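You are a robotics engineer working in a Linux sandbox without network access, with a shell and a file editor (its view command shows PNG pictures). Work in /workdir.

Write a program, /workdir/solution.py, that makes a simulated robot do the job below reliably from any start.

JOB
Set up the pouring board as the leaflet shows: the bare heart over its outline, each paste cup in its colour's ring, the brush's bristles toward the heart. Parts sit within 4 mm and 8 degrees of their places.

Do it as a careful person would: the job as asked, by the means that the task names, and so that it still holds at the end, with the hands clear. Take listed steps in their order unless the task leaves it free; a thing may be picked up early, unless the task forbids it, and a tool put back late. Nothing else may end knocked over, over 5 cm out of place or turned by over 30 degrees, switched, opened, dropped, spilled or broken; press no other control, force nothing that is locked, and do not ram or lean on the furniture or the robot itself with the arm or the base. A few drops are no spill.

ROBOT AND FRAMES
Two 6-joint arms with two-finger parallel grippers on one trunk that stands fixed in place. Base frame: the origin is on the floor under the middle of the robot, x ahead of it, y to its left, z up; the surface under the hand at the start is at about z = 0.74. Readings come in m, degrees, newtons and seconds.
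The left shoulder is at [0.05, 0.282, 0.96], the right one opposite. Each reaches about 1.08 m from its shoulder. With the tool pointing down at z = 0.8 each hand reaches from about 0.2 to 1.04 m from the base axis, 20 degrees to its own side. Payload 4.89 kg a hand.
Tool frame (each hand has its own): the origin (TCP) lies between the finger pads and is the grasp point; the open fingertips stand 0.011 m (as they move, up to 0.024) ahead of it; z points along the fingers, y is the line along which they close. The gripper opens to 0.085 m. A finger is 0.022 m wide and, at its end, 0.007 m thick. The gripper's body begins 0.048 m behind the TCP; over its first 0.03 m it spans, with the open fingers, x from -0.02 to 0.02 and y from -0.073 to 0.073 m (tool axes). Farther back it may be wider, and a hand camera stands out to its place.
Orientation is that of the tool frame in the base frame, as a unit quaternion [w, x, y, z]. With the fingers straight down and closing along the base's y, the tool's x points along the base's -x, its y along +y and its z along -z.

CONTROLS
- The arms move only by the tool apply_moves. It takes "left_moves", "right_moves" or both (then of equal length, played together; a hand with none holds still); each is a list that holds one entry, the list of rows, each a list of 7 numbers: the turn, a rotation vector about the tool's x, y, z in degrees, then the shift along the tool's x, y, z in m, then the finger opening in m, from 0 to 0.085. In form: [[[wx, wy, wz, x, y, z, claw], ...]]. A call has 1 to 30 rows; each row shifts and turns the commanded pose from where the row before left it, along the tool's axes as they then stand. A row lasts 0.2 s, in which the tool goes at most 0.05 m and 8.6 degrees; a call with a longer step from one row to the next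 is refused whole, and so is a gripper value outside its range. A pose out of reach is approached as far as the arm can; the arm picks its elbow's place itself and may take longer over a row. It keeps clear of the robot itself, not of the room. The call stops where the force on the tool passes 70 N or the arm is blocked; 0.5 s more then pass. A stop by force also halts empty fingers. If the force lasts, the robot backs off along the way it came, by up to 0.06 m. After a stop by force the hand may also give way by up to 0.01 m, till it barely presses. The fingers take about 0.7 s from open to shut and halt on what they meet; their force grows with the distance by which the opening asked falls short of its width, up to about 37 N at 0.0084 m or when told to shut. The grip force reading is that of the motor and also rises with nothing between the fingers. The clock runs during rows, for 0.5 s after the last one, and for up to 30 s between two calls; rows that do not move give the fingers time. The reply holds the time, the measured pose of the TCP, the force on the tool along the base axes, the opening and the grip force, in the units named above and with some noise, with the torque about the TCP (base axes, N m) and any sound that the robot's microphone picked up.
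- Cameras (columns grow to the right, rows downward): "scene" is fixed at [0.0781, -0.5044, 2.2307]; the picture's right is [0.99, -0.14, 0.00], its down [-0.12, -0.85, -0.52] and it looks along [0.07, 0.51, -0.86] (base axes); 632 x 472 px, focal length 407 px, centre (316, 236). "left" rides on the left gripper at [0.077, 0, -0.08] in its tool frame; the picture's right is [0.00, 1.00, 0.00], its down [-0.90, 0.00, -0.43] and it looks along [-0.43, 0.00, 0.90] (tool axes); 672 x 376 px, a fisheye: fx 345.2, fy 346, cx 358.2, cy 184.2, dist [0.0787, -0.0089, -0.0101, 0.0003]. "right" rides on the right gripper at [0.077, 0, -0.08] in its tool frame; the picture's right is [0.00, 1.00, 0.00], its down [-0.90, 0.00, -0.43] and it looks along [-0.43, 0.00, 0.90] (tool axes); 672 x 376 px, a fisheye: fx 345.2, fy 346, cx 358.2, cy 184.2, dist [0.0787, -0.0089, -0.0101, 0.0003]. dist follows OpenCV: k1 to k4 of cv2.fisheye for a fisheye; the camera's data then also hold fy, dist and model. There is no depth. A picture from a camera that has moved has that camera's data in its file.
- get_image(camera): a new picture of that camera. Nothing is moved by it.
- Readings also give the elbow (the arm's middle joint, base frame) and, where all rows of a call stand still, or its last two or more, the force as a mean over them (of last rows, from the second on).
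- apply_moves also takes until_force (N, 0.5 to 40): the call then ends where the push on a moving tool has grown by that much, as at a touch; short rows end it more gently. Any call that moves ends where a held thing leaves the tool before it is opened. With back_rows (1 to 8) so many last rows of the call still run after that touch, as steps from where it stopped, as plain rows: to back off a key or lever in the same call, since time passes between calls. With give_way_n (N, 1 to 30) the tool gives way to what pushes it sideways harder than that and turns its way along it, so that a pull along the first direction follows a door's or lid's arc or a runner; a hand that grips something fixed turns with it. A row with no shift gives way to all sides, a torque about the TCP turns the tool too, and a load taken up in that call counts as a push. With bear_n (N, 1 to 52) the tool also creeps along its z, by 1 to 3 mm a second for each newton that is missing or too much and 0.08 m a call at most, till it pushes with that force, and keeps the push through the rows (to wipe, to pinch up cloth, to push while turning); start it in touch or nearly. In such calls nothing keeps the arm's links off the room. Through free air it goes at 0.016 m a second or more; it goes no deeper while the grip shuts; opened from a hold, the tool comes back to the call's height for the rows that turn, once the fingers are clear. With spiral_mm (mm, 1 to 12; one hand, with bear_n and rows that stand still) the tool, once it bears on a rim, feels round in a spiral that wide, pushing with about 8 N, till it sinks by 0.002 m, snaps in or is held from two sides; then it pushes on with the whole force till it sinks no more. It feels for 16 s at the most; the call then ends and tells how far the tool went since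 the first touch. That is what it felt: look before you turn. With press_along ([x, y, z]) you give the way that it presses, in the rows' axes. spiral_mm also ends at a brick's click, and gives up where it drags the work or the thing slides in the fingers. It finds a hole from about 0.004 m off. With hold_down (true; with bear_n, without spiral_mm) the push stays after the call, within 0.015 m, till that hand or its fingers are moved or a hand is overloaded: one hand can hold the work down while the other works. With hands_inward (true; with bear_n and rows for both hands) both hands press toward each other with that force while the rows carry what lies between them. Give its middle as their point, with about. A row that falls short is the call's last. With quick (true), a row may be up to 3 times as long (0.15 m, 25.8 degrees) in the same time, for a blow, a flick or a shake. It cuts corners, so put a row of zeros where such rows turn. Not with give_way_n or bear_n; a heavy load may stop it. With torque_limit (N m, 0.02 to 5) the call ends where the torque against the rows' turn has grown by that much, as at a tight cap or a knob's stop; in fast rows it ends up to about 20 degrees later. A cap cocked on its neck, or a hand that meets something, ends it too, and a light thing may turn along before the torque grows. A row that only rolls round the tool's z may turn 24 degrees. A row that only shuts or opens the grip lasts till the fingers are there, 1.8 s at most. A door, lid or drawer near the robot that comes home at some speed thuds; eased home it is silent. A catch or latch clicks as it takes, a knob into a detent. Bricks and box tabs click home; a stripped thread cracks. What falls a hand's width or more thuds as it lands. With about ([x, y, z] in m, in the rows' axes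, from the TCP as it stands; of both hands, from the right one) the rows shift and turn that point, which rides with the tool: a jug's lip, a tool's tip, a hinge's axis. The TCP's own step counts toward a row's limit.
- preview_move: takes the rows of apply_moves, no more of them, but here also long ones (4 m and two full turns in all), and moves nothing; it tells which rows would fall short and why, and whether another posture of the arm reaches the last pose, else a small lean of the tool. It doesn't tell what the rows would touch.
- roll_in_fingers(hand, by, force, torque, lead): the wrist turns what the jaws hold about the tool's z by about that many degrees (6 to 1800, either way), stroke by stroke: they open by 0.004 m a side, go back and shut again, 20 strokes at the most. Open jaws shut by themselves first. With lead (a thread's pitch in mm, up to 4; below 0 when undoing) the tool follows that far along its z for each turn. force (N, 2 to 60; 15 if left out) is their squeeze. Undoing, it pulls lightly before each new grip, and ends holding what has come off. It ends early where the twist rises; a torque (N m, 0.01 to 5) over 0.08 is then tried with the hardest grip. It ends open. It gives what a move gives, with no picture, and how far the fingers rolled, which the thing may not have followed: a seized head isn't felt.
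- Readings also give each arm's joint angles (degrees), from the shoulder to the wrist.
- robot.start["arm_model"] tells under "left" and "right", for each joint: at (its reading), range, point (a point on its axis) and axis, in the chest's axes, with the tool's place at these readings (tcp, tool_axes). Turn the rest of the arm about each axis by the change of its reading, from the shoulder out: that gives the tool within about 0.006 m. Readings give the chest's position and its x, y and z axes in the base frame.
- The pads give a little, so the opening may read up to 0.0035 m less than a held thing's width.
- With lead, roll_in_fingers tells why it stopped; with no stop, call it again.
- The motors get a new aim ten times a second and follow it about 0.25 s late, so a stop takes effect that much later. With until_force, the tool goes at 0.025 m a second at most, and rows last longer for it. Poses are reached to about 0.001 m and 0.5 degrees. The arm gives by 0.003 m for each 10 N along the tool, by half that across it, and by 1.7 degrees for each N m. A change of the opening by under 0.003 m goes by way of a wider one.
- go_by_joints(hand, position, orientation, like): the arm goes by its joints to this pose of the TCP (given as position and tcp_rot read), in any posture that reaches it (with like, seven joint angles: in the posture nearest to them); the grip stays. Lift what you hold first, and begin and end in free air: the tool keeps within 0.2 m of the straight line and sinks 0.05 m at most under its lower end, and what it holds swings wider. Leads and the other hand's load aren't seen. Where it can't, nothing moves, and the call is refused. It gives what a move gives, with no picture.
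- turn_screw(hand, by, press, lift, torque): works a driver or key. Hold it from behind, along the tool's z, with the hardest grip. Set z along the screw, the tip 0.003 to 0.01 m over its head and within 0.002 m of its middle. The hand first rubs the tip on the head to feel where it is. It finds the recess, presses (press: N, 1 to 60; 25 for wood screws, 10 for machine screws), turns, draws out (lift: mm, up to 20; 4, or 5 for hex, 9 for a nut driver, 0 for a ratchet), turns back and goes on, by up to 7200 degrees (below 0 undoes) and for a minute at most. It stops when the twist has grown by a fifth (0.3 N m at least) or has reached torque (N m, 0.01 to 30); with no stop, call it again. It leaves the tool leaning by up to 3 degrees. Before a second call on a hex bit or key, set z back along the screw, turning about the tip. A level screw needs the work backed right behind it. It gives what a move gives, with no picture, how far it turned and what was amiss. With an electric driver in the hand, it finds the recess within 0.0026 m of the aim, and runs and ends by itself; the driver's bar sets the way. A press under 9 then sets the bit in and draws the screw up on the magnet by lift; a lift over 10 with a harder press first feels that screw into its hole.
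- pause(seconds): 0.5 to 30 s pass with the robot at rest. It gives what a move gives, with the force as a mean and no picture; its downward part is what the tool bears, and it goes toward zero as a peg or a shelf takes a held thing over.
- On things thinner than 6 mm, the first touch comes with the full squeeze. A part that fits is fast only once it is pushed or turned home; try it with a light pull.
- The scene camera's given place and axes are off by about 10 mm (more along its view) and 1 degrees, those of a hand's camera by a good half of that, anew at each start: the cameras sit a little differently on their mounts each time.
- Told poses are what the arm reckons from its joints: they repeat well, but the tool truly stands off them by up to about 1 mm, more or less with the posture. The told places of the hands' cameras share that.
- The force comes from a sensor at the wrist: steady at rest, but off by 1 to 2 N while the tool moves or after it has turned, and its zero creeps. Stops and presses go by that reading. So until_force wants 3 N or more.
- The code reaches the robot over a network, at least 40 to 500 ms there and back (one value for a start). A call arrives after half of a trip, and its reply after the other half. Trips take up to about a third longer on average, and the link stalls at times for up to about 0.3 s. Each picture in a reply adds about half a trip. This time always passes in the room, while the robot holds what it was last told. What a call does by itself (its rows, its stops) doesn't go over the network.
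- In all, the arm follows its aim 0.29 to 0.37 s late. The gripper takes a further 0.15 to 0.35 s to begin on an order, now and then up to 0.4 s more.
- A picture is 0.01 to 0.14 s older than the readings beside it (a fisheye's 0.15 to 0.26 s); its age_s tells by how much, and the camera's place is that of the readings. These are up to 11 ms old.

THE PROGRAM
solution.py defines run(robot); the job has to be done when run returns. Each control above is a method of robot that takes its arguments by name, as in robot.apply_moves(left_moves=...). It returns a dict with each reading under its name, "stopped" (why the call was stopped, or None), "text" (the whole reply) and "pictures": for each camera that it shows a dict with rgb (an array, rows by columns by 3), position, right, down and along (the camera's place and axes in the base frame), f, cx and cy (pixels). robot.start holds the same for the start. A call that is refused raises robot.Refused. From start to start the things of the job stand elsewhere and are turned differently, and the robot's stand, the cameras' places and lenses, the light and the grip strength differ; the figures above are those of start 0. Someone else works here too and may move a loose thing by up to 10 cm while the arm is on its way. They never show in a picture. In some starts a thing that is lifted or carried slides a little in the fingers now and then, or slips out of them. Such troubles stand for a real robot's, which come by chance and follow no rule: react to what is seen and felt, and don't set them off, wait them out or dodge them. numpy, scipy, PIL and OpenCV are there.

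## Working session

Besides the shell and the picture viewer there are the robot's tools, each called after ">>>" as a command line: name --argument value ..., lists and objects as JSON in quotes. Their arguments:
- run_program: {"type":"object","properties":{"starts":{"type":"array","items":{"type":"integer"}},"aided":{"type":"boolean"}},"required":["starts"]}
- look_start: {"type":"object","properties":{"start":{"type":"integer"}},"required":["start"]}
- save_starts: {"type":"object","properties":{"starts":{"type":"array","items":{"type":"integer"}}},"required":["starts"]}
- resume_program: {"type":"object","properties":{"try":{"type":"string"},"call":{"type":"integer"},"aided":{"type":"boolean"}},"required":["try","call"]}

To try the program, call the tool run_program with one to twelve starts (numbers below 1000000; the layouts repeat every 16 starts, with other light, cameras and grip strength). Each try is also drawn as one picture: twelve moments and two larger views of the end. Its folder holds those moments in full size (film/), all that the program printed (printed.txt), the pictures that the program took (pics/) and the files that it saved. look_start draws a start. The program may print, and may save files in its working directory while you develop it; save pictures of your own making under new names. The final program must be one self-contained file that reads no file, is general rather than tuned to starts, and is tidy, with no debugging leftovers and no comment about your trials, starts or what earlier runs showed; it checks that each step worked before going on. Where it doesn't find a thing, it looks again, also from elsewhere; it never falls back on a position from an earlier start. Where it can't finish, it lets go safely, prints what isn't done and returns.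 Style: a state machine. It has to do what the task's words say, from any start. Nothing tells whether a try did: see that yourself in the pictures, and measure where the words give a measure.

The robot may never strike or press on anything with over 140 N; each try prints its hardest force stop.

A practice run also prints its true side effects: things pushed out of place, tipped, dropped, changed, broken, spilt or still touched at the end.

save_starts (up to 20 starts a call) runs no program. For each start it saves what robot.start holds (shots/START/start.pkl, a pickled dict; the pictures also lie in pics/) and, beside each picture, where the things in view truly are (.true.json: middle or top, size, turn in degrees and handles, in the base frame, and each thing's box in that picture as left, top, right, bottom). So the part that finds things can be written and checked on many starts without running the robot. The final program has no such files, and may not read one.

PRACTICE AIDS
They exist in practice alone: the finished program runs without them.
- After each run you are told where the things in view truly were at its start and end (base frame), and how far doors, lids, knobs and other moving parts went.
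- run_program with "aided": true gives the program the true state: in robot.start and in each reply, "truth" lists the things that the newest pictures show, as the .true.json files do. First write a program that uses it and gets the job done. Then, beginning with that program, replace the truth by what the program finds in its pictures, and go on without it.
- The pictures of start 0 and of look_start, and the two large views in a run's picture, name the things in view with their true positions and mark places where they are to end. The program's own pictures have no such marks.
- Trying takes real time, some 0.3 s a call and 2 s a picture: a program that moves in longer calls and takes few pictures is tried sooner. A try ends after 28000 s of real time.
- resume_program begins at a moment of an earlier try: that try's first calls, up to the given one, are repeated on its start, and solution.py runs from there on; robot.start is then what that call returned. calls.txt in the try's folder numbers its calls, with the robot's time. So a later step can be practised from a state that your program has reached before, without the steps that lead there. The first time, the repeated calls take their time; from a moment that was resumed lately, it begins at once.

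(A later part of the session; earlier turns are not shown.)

>>> run_program --starts '[0,1,3,4,5,6,7,8,9,10,11,14]' --aided true

```text
start 0: the program ran to its end; ended at 116 s after 73 calls; force stops 0; side effects: none; picture: runs/007_start0/film.png
truly, at the start (base frame, m): pouring board middle [0.618, 0.189, 0.761], turned 170.0 degrees; small riser cup middle [0.731, -0.075, 0.76], turned 154.0 degrees; small riser cup middle [0.674, -0.172, 0.76], turned -7.0 degrees; small riser cup middle [0.435, -0.028, 0.76], turned 86.0 degrees; small riser cup middle [0.865, -0.105, 0.76], turned -49.0 degrees; bare plywood heart middle [0.77, 0.491, 0.775], turned -90.0 degrees; red paste cup middle [0.845, -0.227, 0.768], turned 6.0 degrees; gold paste cup middle [0.465, -0.223, 0.768], turned -94.0 degrees; silver paste cup middle [0.601, -0.165, 0.768], turned 91.0 degrees; alcohol dropper middle [0.774, -0.221, 0.789], turned 43.0 degrees; dabbing brush middle [0.573, 0.488, 0.768], turned -69.0 degrees; upright stir stick middle [0.632, 0.421, 0.809], turned -69.0 degrees; purple heart paperweight middle [0.623, -0.405, 0.748], turned -80.0 degrees; pendant box middle [0.745, -0.405, 0.748], turned -97.0 degrees; pink mailer left inner wall middle [0.645, -0.499, 0.741], turned to -0.0 degrees (shut 90.0, open 0.0); pink mailer left wall top middle [0.645, -0.53, 0.741], turned to -0.0 degrees (shut 90.0, open 0.0)
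truly, at the end (base frame, m): pouring board middle [0.618, 0.189, 0.761], turned 170.0 degrees; small riser cup middle [0.731, -0.075, 0.76], turned 154.0 degrees; small riser cup middle [0.674, -0.172, 0.76], turned -7.0 degrees; small riser cup middle [0.435, -0.028, 0.76], turned 86.0 degrees; small riser cup middle [0.865, -0.105, 0.76], turned -49.0 degrees; bare plywood heart middle [0.77, 0.491, 0.775], turned -90.0 degrees; red paste cup middle [0.845, -0.227, 0.768], turned 6.0 degrees; gold paste cup middle [0.465, -0.223, 0.768], turned -94.0 degrees; silver paste cup middle [0.601, -0.165, 0.768], turned 91.0 degrees; alcohol dropper middle [0.774, -0.221, 0.789], turned 43.0 degrees; dabbing brush middle [0.573, 0.488, 0.768], turned -69.0 degrees; upright stir stick middle [0.632, 0.421, 0.809], turned -69.0 degrees; pink mailer left front ear middle [0.566, -0.573, 0.741], turned to -0.0 degrees (shut 90.0, open 0.0); brush holder middle [0.592, 0.474, 0.76], turned -69.0 degrees; purple heart paperweight middle [0.623, -0.405, 0.748], turned -80.0 degrees; pink mailer left inner wall middle [0.645, -0.499, 0.741], turned to -0.0 degrees (shut 90.0, open 0.0)
truly, parts that move: pink mailer left inner wall turns from 90 (shut) to 0 (open) degrees: -0 at the start, -0 to -0 on the way, -0 at the end; pink mailer left wall top turns from 90 (shut) to 0 (open) degrees: -0 at the start, -0 to -0 on the way, -0 at the end; pink mailer left front ear turns from 90 (shut) to 0 (open) degrees: -0 at the start, -0 to -0 on the way, -0 at the end; pink mailer left lid wing turns from 90 (shut) to 0 (open) degrees: 0 at the start, 0 to 0 on the way, 0 at the end; pink mailer left outer wall turns from 90 (shut) to 0 (open) degrees: -0 at the start, -0 to -0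 on the way, -0 at the end

start 1: the program ran to its end; ended at 125 s after 73 calls; force stops 0; side effects: none; picture: runs/007_start1/film.png
truly, at the start (base frame, m): pouring board middle [0.775, 0.11, 0.761], turned -90.0 degrees; small riser cup middle [0.558, 0.041, 0.76], turned -86.0 degrees; small riser cup middle [0.619, -0.218, 0.76], turned -65.0 degrees; small riser cup middle [0.862, -0.254, 0.76], turned -49.0 degrees; small riser cup middle [0.668, -0.107, 0.76], turned -81.0 degrees; bare plywood heart middle [0.813, 0.426, 0.775], turned -88.0 degrees; red paste cup middle [0.538, -0.189, 0.768], turned -180.0 degrees; gold paste cup middle [0.732, -0.273, 0.768], turned 87.0 degrees; silver paste cup middle [0.802, -0.158, 0.768], turned 78.0 degrees; alcohol dropper middle [1.014, -0.27, 0.789], turned 156.0 degrees; dabbing brush middle [0.537, 0.3, 0.768], turned -56.0 degrees; upright stir stick middle [0.61, 0.247, 0.809], turned -56.0 degrees; purple heart paperweight middle [0.673, -0.455, 0.748], turned -80.0 degrees; pink mailer left inner wall middle [0.695, -0.549, 0.741], turned to -0.0 degrees (shut 90.0, open 0.0); pendant box middle [0.795, -0.455, 0.748], turned -97.0 degrees; pink mailer left wall top middle [0.695, -0.58, 0.741], turned to -0.0 degrees (shut 90.0, open 0.0)
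truly, at the end (base frame, m): pouring board middle [0.775, 0.11, 0.761], turned -90.0 degrees; small riser cup middle [0.558, 0.041, 0.76], turned -86.0 degrees; small riser cup middle [0.619, -0.218, 0.76], turned -65.0 degrees; small riser cup middle [0.862, -0.254, 0.76], turned -49.0 degrees; small riser cup middle [0.668, -0.107, 0.76], turned -81.0 degrees; bare plywood heart middle [0.813, 0.426, 0.775], turned -88.0 degrees; red paste cup middle [0.538, -0.189, 0.768], turned -180.0 degrees; gold paste cup middle [0.732, -0.273, 0.768], turned 87.0 degrees; silver paste cup middle [0.802, -0.158, 0.768], turned 78.0 degrees; alcohol dropper middle [1.014, -0.27, 0.789], turned 156.0 degrees; dabbing brush middle [0.537, 0.3, 0.768], turned -56.0 degrees; upright stir stick middle [0.61, 0.247, 0.809], turned -56.0 degrees; pink mailer left front ear middle [0.616, -0.623, 0.741], turned to -0.0 degrees (shut 90.0, open 0.0); purple heart paperweight middle [0.673, -0.455, 0.748], turned -80.0 degrees; pink mailer left inner wall middle [0.695, -0.549, 0.741], turned to -0.0 degrees (shut 90.0, open 0.0); pink mailer left wall top middle [0.695, -0.58, 0.741], turned to -0.0 degrees (shut 90.0, open 0.0)
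truly, parts that move: pink mailer left inner wall turns from 90 (shut) to 0 (open) degrees: -0 at the start, -0 to -0 on the way, -0 at the end; pink mailer left wall top turns from 90 (shut) to 0 (open) degrees: -0 at the start, -0 to -0 on the way, -0 at the end; pink mailer left front ear turns from 90 (shut) to 0 (open) degrees: -0 at the start, -0 to -0 on the way, -0 at the end; pink mailer left lid wing turns from 90 (shut) to 0 (open) degrees: 0 at the start, 0 to 0 on the way, 0 at the end

start 3: the program ran to its end; ended at 110 s after 73 calls; force stops 0; side effects: none; picture: runs/007_start3/film.png
truly, at the start (base frame, m): pouring board middle [0.46, 0.214, 0.761], turned 164.0 degrees; small riser cup middle [0.512, -0.172, 0.76], turned 77.0 degrees; small riser cup middle [0.5, -0.017, 0.76], turned -79.0 degrees; small riser cup middle [0.903, -0.066, 0.76], turned 113.0 degrees; small riser cup middle [0.791, -0.059, 0.76], turned -142.0 degrees; bare plywood heart middle [0.664, 0.535, 0.775], turned -87.0 degrees; red paste cup middle [0.652, -0.016, 0.768], turned -108.0 degrees; gold paste cup middle [0.599, -0.119, 0.768], turned -167.0 degrees; silver paste cup middle [0.759, -0.148, 0.768], turned -69.0 degrees; alcohol dropper middle [0.683, -0.178, 0.789], turned -167.0 degrees; dabbing brush middle [0.506, 0.509, 0.768], turned -98.0 degrees; upright stir stick middle [0.525, 0.421, 0.809], turned -98.0 degrees; pendant box middle [0.645, -0.355, 0.748], turned -97.0 degrees; purple heart paperweight middle [0.523, -0.355, 0.748], turned -80.0 degrees; brush holder middle [0.516, 0.487, 0.76], turned -98.0 degrees; pouring leaflet middle [0.882, 0.217, 0.873], turned -93.0 degrees
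truly, at the end (base frame, m): pouring board middle [0.46, 0.214, 0.761], turned 164.0 degrees; small riser cup middle [0.512, -0.172, 0.76], turned 77.0 degrees; small riser cup middle [0.5, -0.017, 0.76], turned -79.0 degrees; small riser cup middle [0.903, -0.066, 0.76], turned 113.0 degrees; small riser cup middle [0.791, -0.059, 0.76], turned -142.0 degrees; bare plywood heart middle [0.664, 0.535, 0.775], turned -87.0 degrees; red paste cup middle [0.652, -0.016, 0.768], turned -108.0 degrees; gold paste cup middle [0.599, -0.119, 0.768], turned -167.0 degrees; silver paste cup middle [0.759, -0.148, 0.768], turned -69.0 degrees; alcohol dropper middle [0.683, -0.178, 0.789], turned -167.0 degrees; dabbing brush middle [0.506, 0.509, 0.768], turned -98.0 degrees; upright stir stick middle [0.525, 0.421, 0.809], turned -98.0 degrees; pink mailer left front ear middle [0.466, -0.523, 0.741], turned to -0.0 degrees (shut 90.0, open 0.0); brush holder middle [0.516, 0.487, 0.76], turned -98.0 degrees; pink mailer left outer wall middle [0.545, -0.513, 0.741], turned to -0.0 degrees (shut 90.0, open 0.0); pink mailer left wall top middle [0.545, -0.48, 0.741], turned to -0.0 degrees (shut 90.0, open 0.0)
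truly, parts that move: pink mailer left front ear turns from 90 (shut) to 0 (open) degrees: -0 at the start, -0 to -0 on the way, -0 at the end; pink mailer left outer wall turns from 90 (shut) to 0 (open) degrees: -0 at the start, -0 to -0 on the way, -0 at the end; pink mailer left wall top turns from 90 (shut) to 0 (open) degrees: -0 at the start, -0 to -0 on the way, -0 at the end; pink mailer left inner wall turns from 90 (shut) to 0 (open) degrees: -0 at the start, -0 to -0 on the way, -0 at the end

start 4: the program ran to its end; ended at 121 s after 73 calls; force stops 0; side effects: none; picture: runs/007_start4/film.png
truly, at the start (base frame, m): pouring board middle [0.797, 0.061, 0.761], turned -87.0 degrees; small riser cup middle [0.623, -0.316, 0.76], turned 54.0 degrees; small riser cup middle [0.505, -0.125, 0.76], turned 128.0 degrees; small riser cup middle [1.059, -0.301, 0.76], turned -29.0 degrees; small riser cup middle [0.838, -0.242, 0.76], turned -105.0 degrees; bare plywood heart middle [0.823, 0.366, 0.775], turned -81.0 degrees; red paste cup middle [0.708, -0.2, 0.768], turned 176.0 degrees; gold paste cup middle [0.582, -0.034, 0.768], turned 143.0 degrees; silver paste cup middle [0.603, 0.153, 0.768], turned -67.0 degrees; alcohol dropper middle [0.705, -0.275, 0.789], turned 86.0 degrees; dabbing brush middle [0.535, 0.343, 0.768], turned -65.0 degrees; upright stir stick middle [0.6, 0.28, 0.809], turned -65.0 degrees; purple heart paperweight middle [0.673, -0.505, 0.748], turned -80.0 degrees; pink mailer left inner wall middle [0.695, -0.599, 0.741], turned to -0.0 degrees (shut 90.0, open 0.0); pendant box middle [0.795, -0.505, 0.748], turned -97.0 degrees; pink mailer left wall top middle [0.695, -0.63, 0.741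], turned to -0.0 degrees (shut 90.0, open 0.0)
truly, at the end (base frame, m): pouring board middle [0.797, 0.061, 0.761], turned -87.0 degrees; small riser cup middle [0.623, -0.316, 0.76], turned 54.0 degrees; small riser cup middle [0.505, -0.125, 0.76], turned 128.0 degrees; small riser cup middle [1.059, -0.301, 0.76], turned -29.0 degrees; small riser cup middle [0.838, -0.242, 0.76], turned -105.0 degrees; bare plywood heart middle [0.823, 0.366, 0.775], turned -81.0 degrees; red paste cup middle [0.708, -0.2, 0.768], turned 176.0 degrees; gold paste cup middle [0.582, -0.034, 0.768], turned 143.0 degrees; silver paste cup middle [0.603, 0.153, 0.768], turned -67.0 degrees; alcohol dropper middle [0.705, -0.275, 0.789], turned 86.0 degrees; dabbing brush middle [0.535, 0.343, 0.768], turned -65.0 degrees; upright stir stick middle [0.6, 0.28, 0.809], turned -65.0 degrees; purple heart paperweight middle [0.673, -0.505, 0.748], turned -80.0 degrees; pink mailer left front ear middle [0.616, -0.673, 0.741], turned to -0.0 degrees (shut 90.0, open 0.0); brush holder middle [0.555, 0.33, 0.76], turned -65.0 degrees; puzzle piece middle [0.675, 0.665, 0.752], turned -71.0 degrees
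truly, parts that move: pink mailer left inner wall turns from 90 (shut) to 0 (open) degrees: -0 at the start, -0 to -0 on the way, -0 at the end; pink mailer left wall top turns from 90 (shut) to 0 (open) degrees: -0 at the start, -0 to -0 on the way, -0 at the end; pink mailer left front ear turns from 90 (shut) to 0 (open) degrees: -0 at the start, -0 to -0 on the way, -0 at the end; pink mailer left outer wall turns from 90 (shut) to 0 (open) degrees: -0 at the start, -0 to -0 on the way, -0 at the end

start 5: the program ran to its end; ended at 101 s after 71 calls; force stops 0; side effects: none; picture: runs/007_start5/film.png
truly, at the start (base frame, m): pouring board middle [0.641, 0.212, 0.761], turned -93.0 degrees; small riser cup middle [0.452, 0.303, 0.76], turned 11.0 degrees; small riser cup middle [0.378, -0.05, 0.76], turned -131.0 degrees; small riser cup middle [0.886, -0.069, 0.76], turned 27.0 degrees; small riser cup middle [0.772, -0.192, 0.76], turned -154.0 degrees; bare plywood heart middle [0.664, 0.503, 0.775], turned -87.0 degrees; red paste cup middle [0.753, -0.071, 0.768], turned 45.0 degrees; gold paste cup middle [0.512, -0.106, 0.768], turned -120.0 degrees; silver paste cup middle [0.41, 0.097, 0.768], turned -50.0 degrees; alcohol dropper middle [0.906, -0.15, 0.789], turned -28.0 degrees; dabbing brush middle [0.513, 0.518, 0.768], turned -88.0 degrees; upright stir stick middle [0.547, 0.435, 0.809], turned -88.0 degrees; purple heart paperweight middle [0.523, -0.355, 0.748], turned -80.0 degrees; pendant box middle [0.645, -0.355, 0.748], turned -97.0 degrees; board rest middle [0.669, 0.503, 0.756], turned -95.0 degrees; brush holder middle [0.526, 0.498, 0.76], turned -88.0 degrees
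truly, at the end (base frame, m): pouring board middle [0.641, 0.212, 0.761], turned -93.0 degrees; small riser cup middle [0.452, 0.303, 0.76], turned 11.0 degrees; small riser cup middle [0.378, -0.05, 0.76], turned -131.0 degrees; small riser cup middle [0.886, -0.069, 0.76], turned 27.0 degrees; small riser cup middle [0.772, -0.192, 0.76], turned -154.0 degrees; bare plywood heart middle [0.664, 0.503, 0.775], turned -87.0 degrees; red paste cup middle [0.753, -0.071, 0.768], turned 45.0 degrees; gold paste cup middle [0.512, -0.106, 0.768], turned -120.0 degrees; silver paste cup middle [0.41, 0.097, 0.768], turned -50.0 degrees; alcohol dropper middle [0.906, -0.15, 0.789], turned -28.0 degrees; dabbing brush middle [0.513, 0.518, 0.768], turned -88.0 degrees; upright stir stick middle [0.547, 0.435, 0.809], turned -88.0 degrees; pink mailer left front ear middle [0.466, -0.523, 0.741], turned to -0.0 degrees (shut 90.0, open 0.0); brush holder middle [0.526, 0.498, 0.76], turned -88.0 degrees; pink mailer left outer wall middle [0.545, -0.513, 0.741], turned to -0.0 degrees (shut 90.0, open 0.0); pink mailer left wall top middle [0.545, -0.48, 0.741], turned to -0.0 degrees (shut 90.0, open 0.0)
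truly, parts that move: pink mailer left front ear turns from 90 (shut) to 0 (open) degrees: -0 at the start, -0 to -0 on the way, -0 at the end; pink mailer left outer wall turns from 90 (shut) to 0 (open) degrees: -0 at the start, -0 to -0 on the way, -0 at the end; pink mailer left wall top turns from 90 (shut) to 0 (open) degrees: -0 at the start, -0 to -0 on the way, -0 at the end; pink mailer left inner wall turns from 90 (shut) to 0 (open) degrees: -0 at the start, -0 to -0 on the way, -0 at the end; pink mailer front wall turns from 90 (shut) to 0 (open) degrees: 0 at the start, 0 to 0 on the way, 0 at the end

start 6: the program ran to its end; ended at 105 s after 71 calls; force stops 0; side effects: none; picture: runs/007_start6/film.png
truly, at the start (base frame, m): pouring board middle [0.73, 0.109, 0.761], turned -91.0 degrees; small riser cup middle [0.53, 0.097, 0.76], turned -122.0 degrees; small riser cup middle [0.738, -0.213, 0.76], turned 13.0 degrees; small riser cup middle [0.823, -0.155, 0.76], turned -127.0 degrees; small riser cup middle [0.697, -0.123, 0.76], turned -141.0 degrees; bare plywood heart middle [0.752, 0.404, 0.775], turned -88.0 degrees; red paste cup middle [0.459, -0.071, 0.768], turned 131.0 degrees; gold paste cup middle [0.764, -0.302, 0.768], turned -125.0 degrees; silver paste cup middle [0.575, -0.156, 0.768], turned 83.0 degrees; alcohol dropper middle [0.919, -0.148, 0.789], turned -140.0 degrees; dabbing brush middle [0.531, 0.426, 0.768], turned -101.0 degrees; upright stir stick middle [0.547, 0.337, 0.809], turned -101.0 degrees; purple heart paperweight middle [0.623, -0.455, 0.748], turned -80.0 degrees; pendant box middle [0.745, -0.455, 0.748], turned -97.0 degrees; brush holder middle [0.54, 0.404, 0.76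], turned -101.0 degrees; pink mailer left inner wall middle [0.645, -0.549, 0.741], turned to -0.0 degrees (shut 90.0, open 0.0)
truly, at the end (base frame, m): pouring board middle [0.73, 0.109, 0.761], turned -91.0 degrees; small riser cup middle [0.53, 0.097, 0.76], turned -122.0 degrees; small riser cup middle [0.738, -0.213, 0.76], turned 13.0 degrees; small riser cup middle [0.823, -0.155, 0.76], turned -127.0 degrees; small riser cup middle [0.697, -0.123, 0.76], turned -141.0 degrees; bare plywood heart middle [0.752, 0.404, 0.775], turned -88.0 degrees; red paste cup middle [0.459, -0.071, 0.768], turned 131.0 degrees; gold paste cup middle [0.764, -0.302, 0.768], turned -125.0 degrees; silver paste cup middle [0.575, -0.156, 0.768], turned 83.0 degrees; alcohol dropper middle [0.919, -0.148, 0.789], turned -140.0 degrees; dabbing brush middle [0.531, 0.426, 0.768], turned -101.0 degrees; upright stir stick middle [0.547, 0.337, 0.809], turned -101.0 degrees; brush holder middle [0.54, 0.404, 0.76], turned -101.0 degrees; pink mailer left front ear middle [0.566, -0.623, 0.741], turned to -0.0 degrees (shut 90.0, open 0.0); purple heart paperweight middle [0.623, -0.455, 0.748], turned -80.0 degrees; pink mailer left inner wall middle [0.645, -0.549, 0.741], turned to -0.0 degrees (shut 90.0, open 0.0)
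truly, parts that move: pink mailer left inner wall turns from 90 (shut) to 0 (open) degrees: -0 at the start, -0 to -0 on the way, -0 at the end; pink mailer left front ear turns from 90 (shut) to 0 (open) degrees: -0 at the start, -0 to -0 on the way, -0 at the end; pink mailer left wall top turns from 90 (shut) to 0 (open) degrees: -0 at the start, -0 to -0 on the way, -0 at the end

start 7: the program ran to its end; ended at 100 s after 71 calls; force stops 0; side effects: none; picture: runs/007_start7/film.png
truly, at the start (base frame, m): pouring board middle [0.753, 0.132, 0.761], turned 12.0 degrees; small riser cup middle [0.506, -0.134, 0.76], turned 50.0 degrees; small riser cup middle [0.664, -0.076, 0.76], turned 72.0 degrees; small riser cup middle [1.069, -0.183, 0.76], turned -46.0 degrees; small riser cup middle [0.843, -0.259, 0.76], turned 175.0 degrees; bare plywood heart middle [0.865, 0.44, 0.775], turned -85.0 degrees; red paste cup middle [0.714, -0.225, 0.768], turned 161.0 degrees; gold paste cup middle [0.931, -0.253, 0.768], turned -145.0 degrees; silver paste cup middle [0.892, -0.149, 0.768], turned -83.0 degrees; alcohol dropper middle [0.827, -0.129, 0.789], turned -77.0 degrees; dabbing brush middle [0.612, 0.419, 0.768], turned -110.0 degrees; upright stir stick middle [0.613, 0.329, 0.809], turned -110.0 degrees; brush holder middle [0.617, 0.396, 0.76], turned -110.0 degrees; board rest middle [0.87, 0.44, 0.756], turned -93.0 degrees; purple heart paperweight middle [0.723, -0.455, 0.748], turned -80.0 degrees
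truly, at the end (base frame, m): pouring board middle [0.753, 0.132, 0.761], turned 12.0 degrees; small riser cup middle [0.506, -0.134, 0.76], turned 50.0 degrees; small riser cup middle [0.664, -0.076, 0.76], turned 72.0 degrees; small riser cup middle [1.069, -0.183, 0.76], turned -46.0 degrees; small riser cup middle [0.843, -0.259, 0.76], turned 175.0 degrees; bare plywood heart middle [0.865, 0.44, 0.775], turned -85.0 degrees; red paste cup middle [0.714, -0.225, 0.768], turned 161.0 degrees; gold paste cup middle [0.931, -0.253, 0.768], turned -145.0 degrees; silver paste cup middle [0.892, -0.149, 0.768], turned -83.0 degrees; alcohol dropper middle [0.827, -0.129, 0.789], turned -77.0 degrees; dabbing brush middle [0.612, 0.419, 0.768], turned -110.0 degrees; upright stir stick middle [0.613, 0.329, 0.809], turned -110.0 degrees; brush holder middle [0.617, 0.396, 0.76], turned -110.0 degrees; pink mailer left front ear middle [0.666, -0.623, 0.741], turned to -0.0 degrees (shut 90.0, open 0.0)
truly, parts that move: pink mailer left front ear turns from 90 (shut) to 0 (open) degrees: -0 at the start, -0 to -0 on the way, -0 at the end; pink mailer left outer wall turns from 90 (shut) to 0 (open) degrees: -0 at the start, -0 to -0 on the way, -0 at the end; pink mailer left inner wall turns from 90 (shut) to 0 (open) degrees: -0 at the start, -0 to -0 on the way, -0 at the end; pink mailer left wall top turns from 90 (shut) to 0 (open) degrees: -0 at the start, -0 to -0 on the way, -0 at the end; pink mailer left lid wing turns from 90 (shut) to 0 (open) degrees: 0 at the start, 0 to 0 on the way, 0 at the end

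start 8: the program ran to its end; ended at 124 s after 73 calls; force stops 0; side effects: none; picture: runs/007_start8/film.png
truly, at the start (base frame, m): pouring board middle [0.706, 0.166, 0.761], turned -91.0 degrees; small riser cup middle [0.513, 0.176, 0.76], turned 166.0 degrees; small riser cup middle [0.508, -0.152, 0.76], turned -6.0 degrees; small riser cup middle [0.75, -0.076, 0.76], turned 89.0 degrees; small riser cup middle [0.704, -0.192, 0.76], turned -91.0 degrees; bare plywood heart middle [0.757, 0.484, 0.775], turned -83.0 degrees; red paste cup middle [0.787, -0.161, 0.768], turned 61.0 degrees; gold paste cup middle [0.596, -0.177, 0.768], turned -56.0 degrees; silver paste cup middle [0.512, 0.043, 0.768], turned 14.0 degrees; alcohol dropper middle [0.928, -0.116, 0.789], turned -67.0 degrees; dabbing brush middle [0.471, 0.395, 0.768], turned -76.0 degrees; upright stir stick middle [0.523, 0.321, 0.809], turned -76.0 degrees; brush holder middle [0.489, 0.379, 0.76], turned -76.0 degrees; purple heart paperweight middle [0.573, -0.405, 0.748], turned -80.0 degrees; pendant box middle [0.695, -0.405, 0.748], turned -97.0 degrees; board rest middle [0.762, 0.485, 0.756], turned -91.0 degrees
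truly, at the end (base frame, m): pouring board middle [0.706, 0.166, 0.761], turned -91.0 degrees; small riser cup middle [0.513, 0.176, 0.76], turned 166.0 degrees; small riser cup middle [0.508, -0.152, 0.76], turned -6.0 degrees; small riser cup middle [0.75, -0.076, 0.76], turned 89.0 degrees; small riser cup middle [0.704, -0.192, 0.76], turned -91.0 degrees; bare plywood heart middle [0.757, 0.484, 0.775], turned -83.0 degrees; red paste cup middle [0.787, -0.161, 0.768], turned 61.0 degrees; gold paste cup middle [0.596, -0.177, 0.768], turned -56.0 degrees; silver paste cup middle [0.512, 0.043, 0.768], turned 14.0 degrees; alcohol dropper middle [0.928, -0.116, 0.789], turned -67.0 degrees; dabbing brush middle [0.471, 0.395, 0.768], turned -76.0 degrees; upright stir stick middle [0.523, 0.321, 0.809], turned -76.0 degrees; pink mailer left front ear middle [0.516, -0.573, 0.741], turned to -0.0 degrees (shut 90.0, open 0.0); purple heart paperweight middle [0.573, -0.405, 0.748], turned -80.0 degrees; pink mailer left inner wall middle [0.595, -0.499, 0.741], turned to -0.0 degrees (shut 90.0, open 0.0); pink mailer left wall top middle [0.595, -0.53, 0.741], turned to -0.0 degrees (shut 90.0, open 0.0)
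truly, parts that move: pink mailer left front ear turns from 90 (shut) to 0 (open) degrees: -0 at the start, -0 to -0 on the way, -0 at the end; pink mailer left inner wall turns from 90 (shut) to 0 (open) degrees: -0 at the start, -0 to -0 on the way, -0 at the end; pink mailer left wall top turns from 90 (shut) to 0 (open) degrees: -0 at the start, -0 to -0 on the way, -0 at the end; pink mailer left outer wall turns from 90 (shut) to 0 (open) degrees: -0 at the start, -0 to -0 on the way, -0 at the end

start 9: the program ran to its end; ended at 106 s after 71 calls; force stops 0; side effects: none; picture: runs/007_start9/film.png
truly, at the start (base frame, m): pouring board middle [0.775, 0.16, 0.761], turned -90.0 degrees; small riser cup middle [0.577, 0.111, 0.76], turned -171.0 degrees; small riser cup middle [0.559, -0.031, 0.76], turned 158.0 degrees; small riser cup middle [0.583, -0.154, 0.76], turned -95.0 degrees; small riser cup middle [0.904, -0.102, 0.76], turned 125.0 degrees; bare plywood heart middle [0.821, 0.469, 0.775], turned -80.0 degrees; red paste cup middle [0.787, -0.117, 0.768], turned -126.0 degrees; gold paste cup middle [0.703, -0.184, 0.768], turned -180.0 degrees; silver paste cup middle [1.078, -0.16, 0.768], turned -143.0 degrees; alcohol dropper middle [0.812, -0.207, 0.789], turned -20.0 degrees; dabbing brush middle [0.52, 0.366, 0.768], turned -78.0 degrees; upright stir stick middle [0.569, 0.29, 0.809], turned -78.0 degrees; brush holder middle [0.537, 0.349, 0.76], turned -78.0 degrees; purple heart paperweight middle [0.673, -0.405, 0.748], turned -80.0 degrees; pendant box middle [0.795, -0.405, 0.748], turned -97.0 degrees; pink mailer left inner wall middle [0.695, -0.499, 0.741], turned to -0.0 degrees (shut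 90.0, open 0.0)
truly, at the end (base frame, m): pouring board middle [0.775, 0.16, 0.761], turned -90.0 degrees; small riser cup middle [0.577, 0.111, 0.76], turned -171.0 degrees; small riser cup middle [0.559, -0.031, 0.76], turned 158.0 degrees; small riser cup middle [0.583, -0.154, 0.76], turned -95.0 degrees; small riser cup middle [0.904, -0.102, 0.76], turned 125.0 degrees; bare plywood heart middle [0.821, 0.469, 0.775], turned -80.0 degrees; red paste cup middle [0.787, -0.117, 0.768], turned -126.0 degrees; gold paste cup middle [0.703, -0.184, 0.768], turned -180.0 degrees; silver paste cup middle [1.078, -0.16, 0.768], turned -143.0 degrees; alcohol dropper middle [0.812, -0.207, 0.789], turned -20.0 degrees; dabbing brush middle [0.52, 0.366, 0.768], turned -78.0 degrees; upright stir stick middle [0.569, 0.29, 0.809], turned -78.0 degrees; pink mailer left front ear middle [0.616, -0.573, 0.741], turned to -0.0 degrees (shut 90.0, open 0.0); brush holder middle [0.537, 0.349, 0.76], turned -78.0 degrees; pink mailer front wall middle [0.615, -0.68, 0.741], turned to 0.0 degrees (shut 90.0, open 0.0); purple heart paperweight middle [0.673, -0.405, 0.748], turned -80.0 degrees
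truly, parts that move: pink mailer left inner wall turns from 90 (shut) to 0 (open) degrees: -0 at the start, -0 to -0 on the way, -0 at the end; pink mailer left front ear turns from 90 (shut) to 0 (open) degrees: -0 at the start, -0 to -0 on the way, -0 at the end; pink mailer front wall turns from 90 (shut) to 0 (open) degrees: 0 at the start, 0 to 0 on the way, 0 at the end; pink mailer left wall top turns from 90 (shut) to 0 (open) degrees: -0 at the start, -0 to -0 on the way, -0 at the end; pink mailer left outer wall turns from 90 (shut) to 0 (open) degrees: -0 at the start, -0 to -0 on the way, -0 at the end

start 10: the program ran to its end; ended at 102 s after 71 calls; force stops 0; side effects: none; picture: runs/007_start10/film.png
truly, at the start (base frame, m): pouring board middle [0.725, 0.06, 0.761], turned -90.0 degrees; small riser cup middle [0.533, -0.028, 0.76], turned -155.0 degrees; small riser cup middle [0.559, -0.195, 0.76], turned -102.0 degrees; small riser cup middle [0.677, -0.278, 0.76], turned 79.0 degrees; small riser cup middle [1.019, -0.28, 0.76], turned 141.0 degrees; bare plywood heart middle [0.827, 0.386, 0.775], turned -71.0 degrees; red paste cup middle [0.796, -0.174, 0.768], turned 51.0 degrees; gold paste cup middle [0.582, -0.338, 0.768], turned -74.0 degrees; silver paste cup middle [0.69, -0.163, 0.768], turned 121.0 degrees; alcohol dropper middle [0.759, -0.269, 0.789], turned 5.0 degrees; dabbing brush middle [0.597, 0.39, 0.768], turned -85.0 degrees; upright stir stick middle [0.637, 0.309, 0.809], turned -85.0 degrees; brush holder middle [0.612, 0.371, 0.76], turned -85.0 degrees; purple heart paperweight middle [0.623, -0.505, 0.748], turned -80.0 degrees; pouring leaflet middle [0.984, 0.043, 0.873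], turned -92.0 degrees; pendant box middle [0.745, -0.505, 0.748], turned -97.0 degrees
truly, at the end (base frame, m): pouring board middle [0.725, 0.06, 0.761], turned -90.0 degrees; small riser cup middle [0.533, -0.028, 0.76], turned -155.0 degrees; small riser cup middle [0.559, -0.195, 0.76], turned -102.0 degrees; small riser cup middle [0.677, -0.278, 0.76], turned 79.0 degrees; small riser cup middle [1.019, -0.28, 0.76], turned 141.0 degrees; bare plywood heart middle [0.827, 0.386, 0.775], turned -71.0 degrees; red paste cup middle [0.796, -0.174, 0.768], turned 51.0 degrees; gold paste cup middle [0.582, -0.338, 0.768], turned -74.0 degrees; silver paste cup middle [0.69, -0.163, 0.768], turned 121.0 degrees; alcohol dropper middle [0.759, -0.269, 0.789], turned 5.0 degrees; dabbing brush middle [0.597, 0.39, 0.768], turned -85.0 degrees; upright stir stick middle [0.637, 0.309, 0.809], turned -85.0 degrees; purple heart paperweight middle [0.623, -0.505, 0.748], turned -80.0 degrees; pink mailer left front ear middle [0.566, -0.673, 0.741], turned to -0.0 degrees (shut 90.0, open 0.0); puzzle piece middle [0.625, 0.665, 0.752], turned -71.0 degrees; puzzle piece middle [0.671, 0.573, 0.752], turned 10.0 degrees
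truly, parts that move: pink mailer left front ear turns from 90 (shut) to 0 (open) degrees: -0 at the start, -0 to -0 on the way, -0 at the end; pink mailer left inner wall turns from 90 (shut) to 0 (open) degrees: -0 at the start, -0 to -0 on the way, -0 at the end; pink mailer left wall top turns from 90 (shut) to 0 (open) degrees: -0 at the start, -0 to -0 on the way, -0 at the end

start 11: the program ran to its end; ended at 126 s after 71 calls; force stops 0; side effects: none; picture: runs/007_start11/film.png
truly, at the start (base frame, m): pouring board middle [0.705, 0.163, 0.761], turned -178.0 degrees; small riser cup middle [0.581, -0.02, 0.76], turned 1.0 degrees; small riser cup middle [0.612, -0.2, 0.76], turned 113.0 degrees; small riser cup middle [0.76, -0.173, 0.76], turned -106.0 degrees; small riser cup middle [0.86, -0.049, 0.76], turned 124.0 degrees; bare plywood heart middle [0.81, 0.404, 0.775], turned -82.0 degrees; red paste cup middle [0.855, -0.27, 0.768], turned 135.0 degrees; gold paste cup middle [0.771, -0.043, 0.768], turned -62.0 degrees; silver paste cup middle [0.95, -0.232, 0.768], turned 175.0 degrees; alcohol dropper middle [0.678, -0.053, 0.789], turned 20.0 degrees; dabbing brush middle [0.629, 0.403, 0.768], turned -81.0 degrees; upright stir stick middle [0.674, 0.325, 0.809], turned -81.0 degrees; brush holder middle [0.645, 0.386, 0.76], turned -81.0 degrees; purple heart paperweight middle [0.673, -0.455, 0.748], turned -80.0 degrees; pendant box middle [0.795, -0.455, 0.748], turned -97.0 degrees; board rest middle [0.815, 0.405, 0.756], turned -90.0 degrees
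truly, at the end (base frame, m): pouring board middle [0.705, 0.163, 0.761], turned -178.0 degrees; small riser cup middle [0.581, -0.02, 0.76], turned 1.0 degrees; small riser cup middle [0.612, -0.2, 0.76], turned 113.0 degrees; small riser cup middle [0.76, -0.173, 0.76], turned -106.0 degrees; small riser cup middle [0.86, -0.049, 0.76], turned 124.0 degrees; bare plywood heart middle [0.81, 0.404, 0.775], turned -82.0 degrees; red paste cup middle [0.855, -0.27, 0.768], turned 135.0 degrees; gold paste cup middle [0.771, -0.043, 0.768], turned -62.0 degrees; silver paste cup middle [0.95, -0.232, 0.768], turned 175.0 degrees; alcohol dropper middle [0.678, -0.053, 0.789], turned 20.0 degrees; dabbing brush middle [0.629, 0.403, 0.768], turned -81.0 degrees; upright stir stick middle [0.674, 0.325, 0.809], turned -81.0 degrees; pink mailer left front ear middle [0.616, -0.623, 0.741], turned to -0.0 degrees (shut 90.0, open 0.0); purple heart paperweight middle [0.673, -0.455, 0.748], turned -80.0 degrees; brush holder middle [0.645, 0.386, 0.76], turned -81.0 degrees; pink mailer left inner wall middle [0.695, -0.549, 0.741], turned to -0.0 degrees (shut 90.0, open 0.0)
truly, parts that move: pink mailer left front ear turns from 90 (shut) to 0 (open) degrees: -0 at the start, -0 to -0 on the way, -0 at the end; pink mailer left inner wall turns from 90 (shut) to 0 (open) degrees: -0 at the start, -0 to -0 on the way, -0 at the end; pink mailer left wall top turns from 90 (shut) to 0 (open) degrees: -0 at the start, -0 to -0 on the way, -0 at the end; pink mailer left lid wing turns from 90 (shut) to 0 (open) degrees: 0 at the start, 0 to 0 on the way, 0 at the end; pink mailer left back ear turns from 90 (shut) to 0 (open) degrees: 0 at the start, 0 to 0 on the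 way, 0 at the end

start 14: the program ran to its end; ended at 111 s after 73 calls; force stops 0; side effects: none; picture: runs/007_start14/film.png
truly, at the start (base frame, m): pouring board middle [0.582, 0.098, 0.761], turned -4.0 degrees; small riser cup middle [0.659, -0.35, 0.76], turned -178.0 degrees; small riser cup middle [0.705, -0.242, 0.76], turned -6.0 degrees; small riser cup middle [0.474, -0.304, 0.76], turned 23.0 degrees; small riser cup middle [0.813, -0.277, 0.76], turned 79.0 degrees; bare plywood heart middle [0.714, 0.354, 0.775], turned -84.0 degrees; red paste cup middle [0.577, -0.129, 0.768], turned -20.0 degrees; gold paste cup middle [0.47, -0.212, 0.768], turned -11.0 degrees; silver paste cup middle [0.733, -0.325, 0.768], turned -85.0 degrees; alcohol dropper middle [0.768, -0.204, 0.789], turned 178.0 degrees; dabbing brush middle [0.473, 0.375, 0.768], turned -87.0 degrees; upright stir stick middle [0.509, 0.292, 0.809], turned -87.0 degrees; purple heart paperweight middle [0.573, -0.505, 0.748], turned -80.0 degrees; pendant box middle [0.695, -0.505, 0.748], turned -97.0 degrees; pink mailer left inner wall middle [0.595, -0.599, 0.741], turned to -0.0 degrees (shut 90.0, open 0.0); brush holder middle [0.487, 0.355, 0.76], turned -87.0 degrees
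truly, at the end (base frame, m): pouring board middle [0.582, 0.098, 0.761], turned -4.0 degrees; small riser cup middle [0.659, -0.35, 0.76], turned -178.0 degrees; small riser cup middle [0.705, -0.242, 0.76], turned -6.0 degrees; small riser cup middle [0.474, -0.304, 0.76], turned 23.0 degrees; small riser cup middle [0.813, -0.277, 0.76], turned 79.0 degrees; bare plywood heart middle [0.714, 0.354, 0.775], turned -84.0 degrees; red paste cup middle [0.577, -0.129, 0.768], turned -20.0 degrees; gold paste cup middle [0.47, -0.212, 0.768], turned -11.0 degrees; silver paste cup middle [0.733, -0.325, 0.768], turned -85.0 degrees; alcohol dropper middle [0.768, -0.204, 0.789], turned 178.0 degrees; dabbing brush middle [0.473, 0.375, 0.768], turned -87.0 degrees; upright stir stick middle [0.509, 0.292, 0.809], turned -87.0 degrees; purple heart paperweight middle [0.573, -0.505, 0.748], turned -80.0 degrees; puzzle piece middle [0.575, 0.665, 0.752], turned -71.0 degrees; puzzle piece middle [0.621, 0.573, 0.752], turned 10.0 degrees; pink mailer left front ear middle [0.516, -0.673, 0.741], turned to -0.0 degrees (shut 90.0, open 0.0)
truly, parts that move: pink mailer left inner wall turns from 90 (shut) to 0 (open) degrees: -0 at the start, -0 to -0 on the way, -0 at the end; pink mailer left front ear turns from 90 (shut) to 0 (open) degrees: -0 at the start, -0 to -0 on the way, -0 at the end; pink mailer left outer wall turns from 90 (shut) to 0 (open) degrees: -0 at the start, -0 to -0 on the way, -0 at the end; pink mailer left wall top turns from 90 (shut) to 0 (open) degrees: -0 at the start, -0 to -0 on the way, -0 at the end
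```

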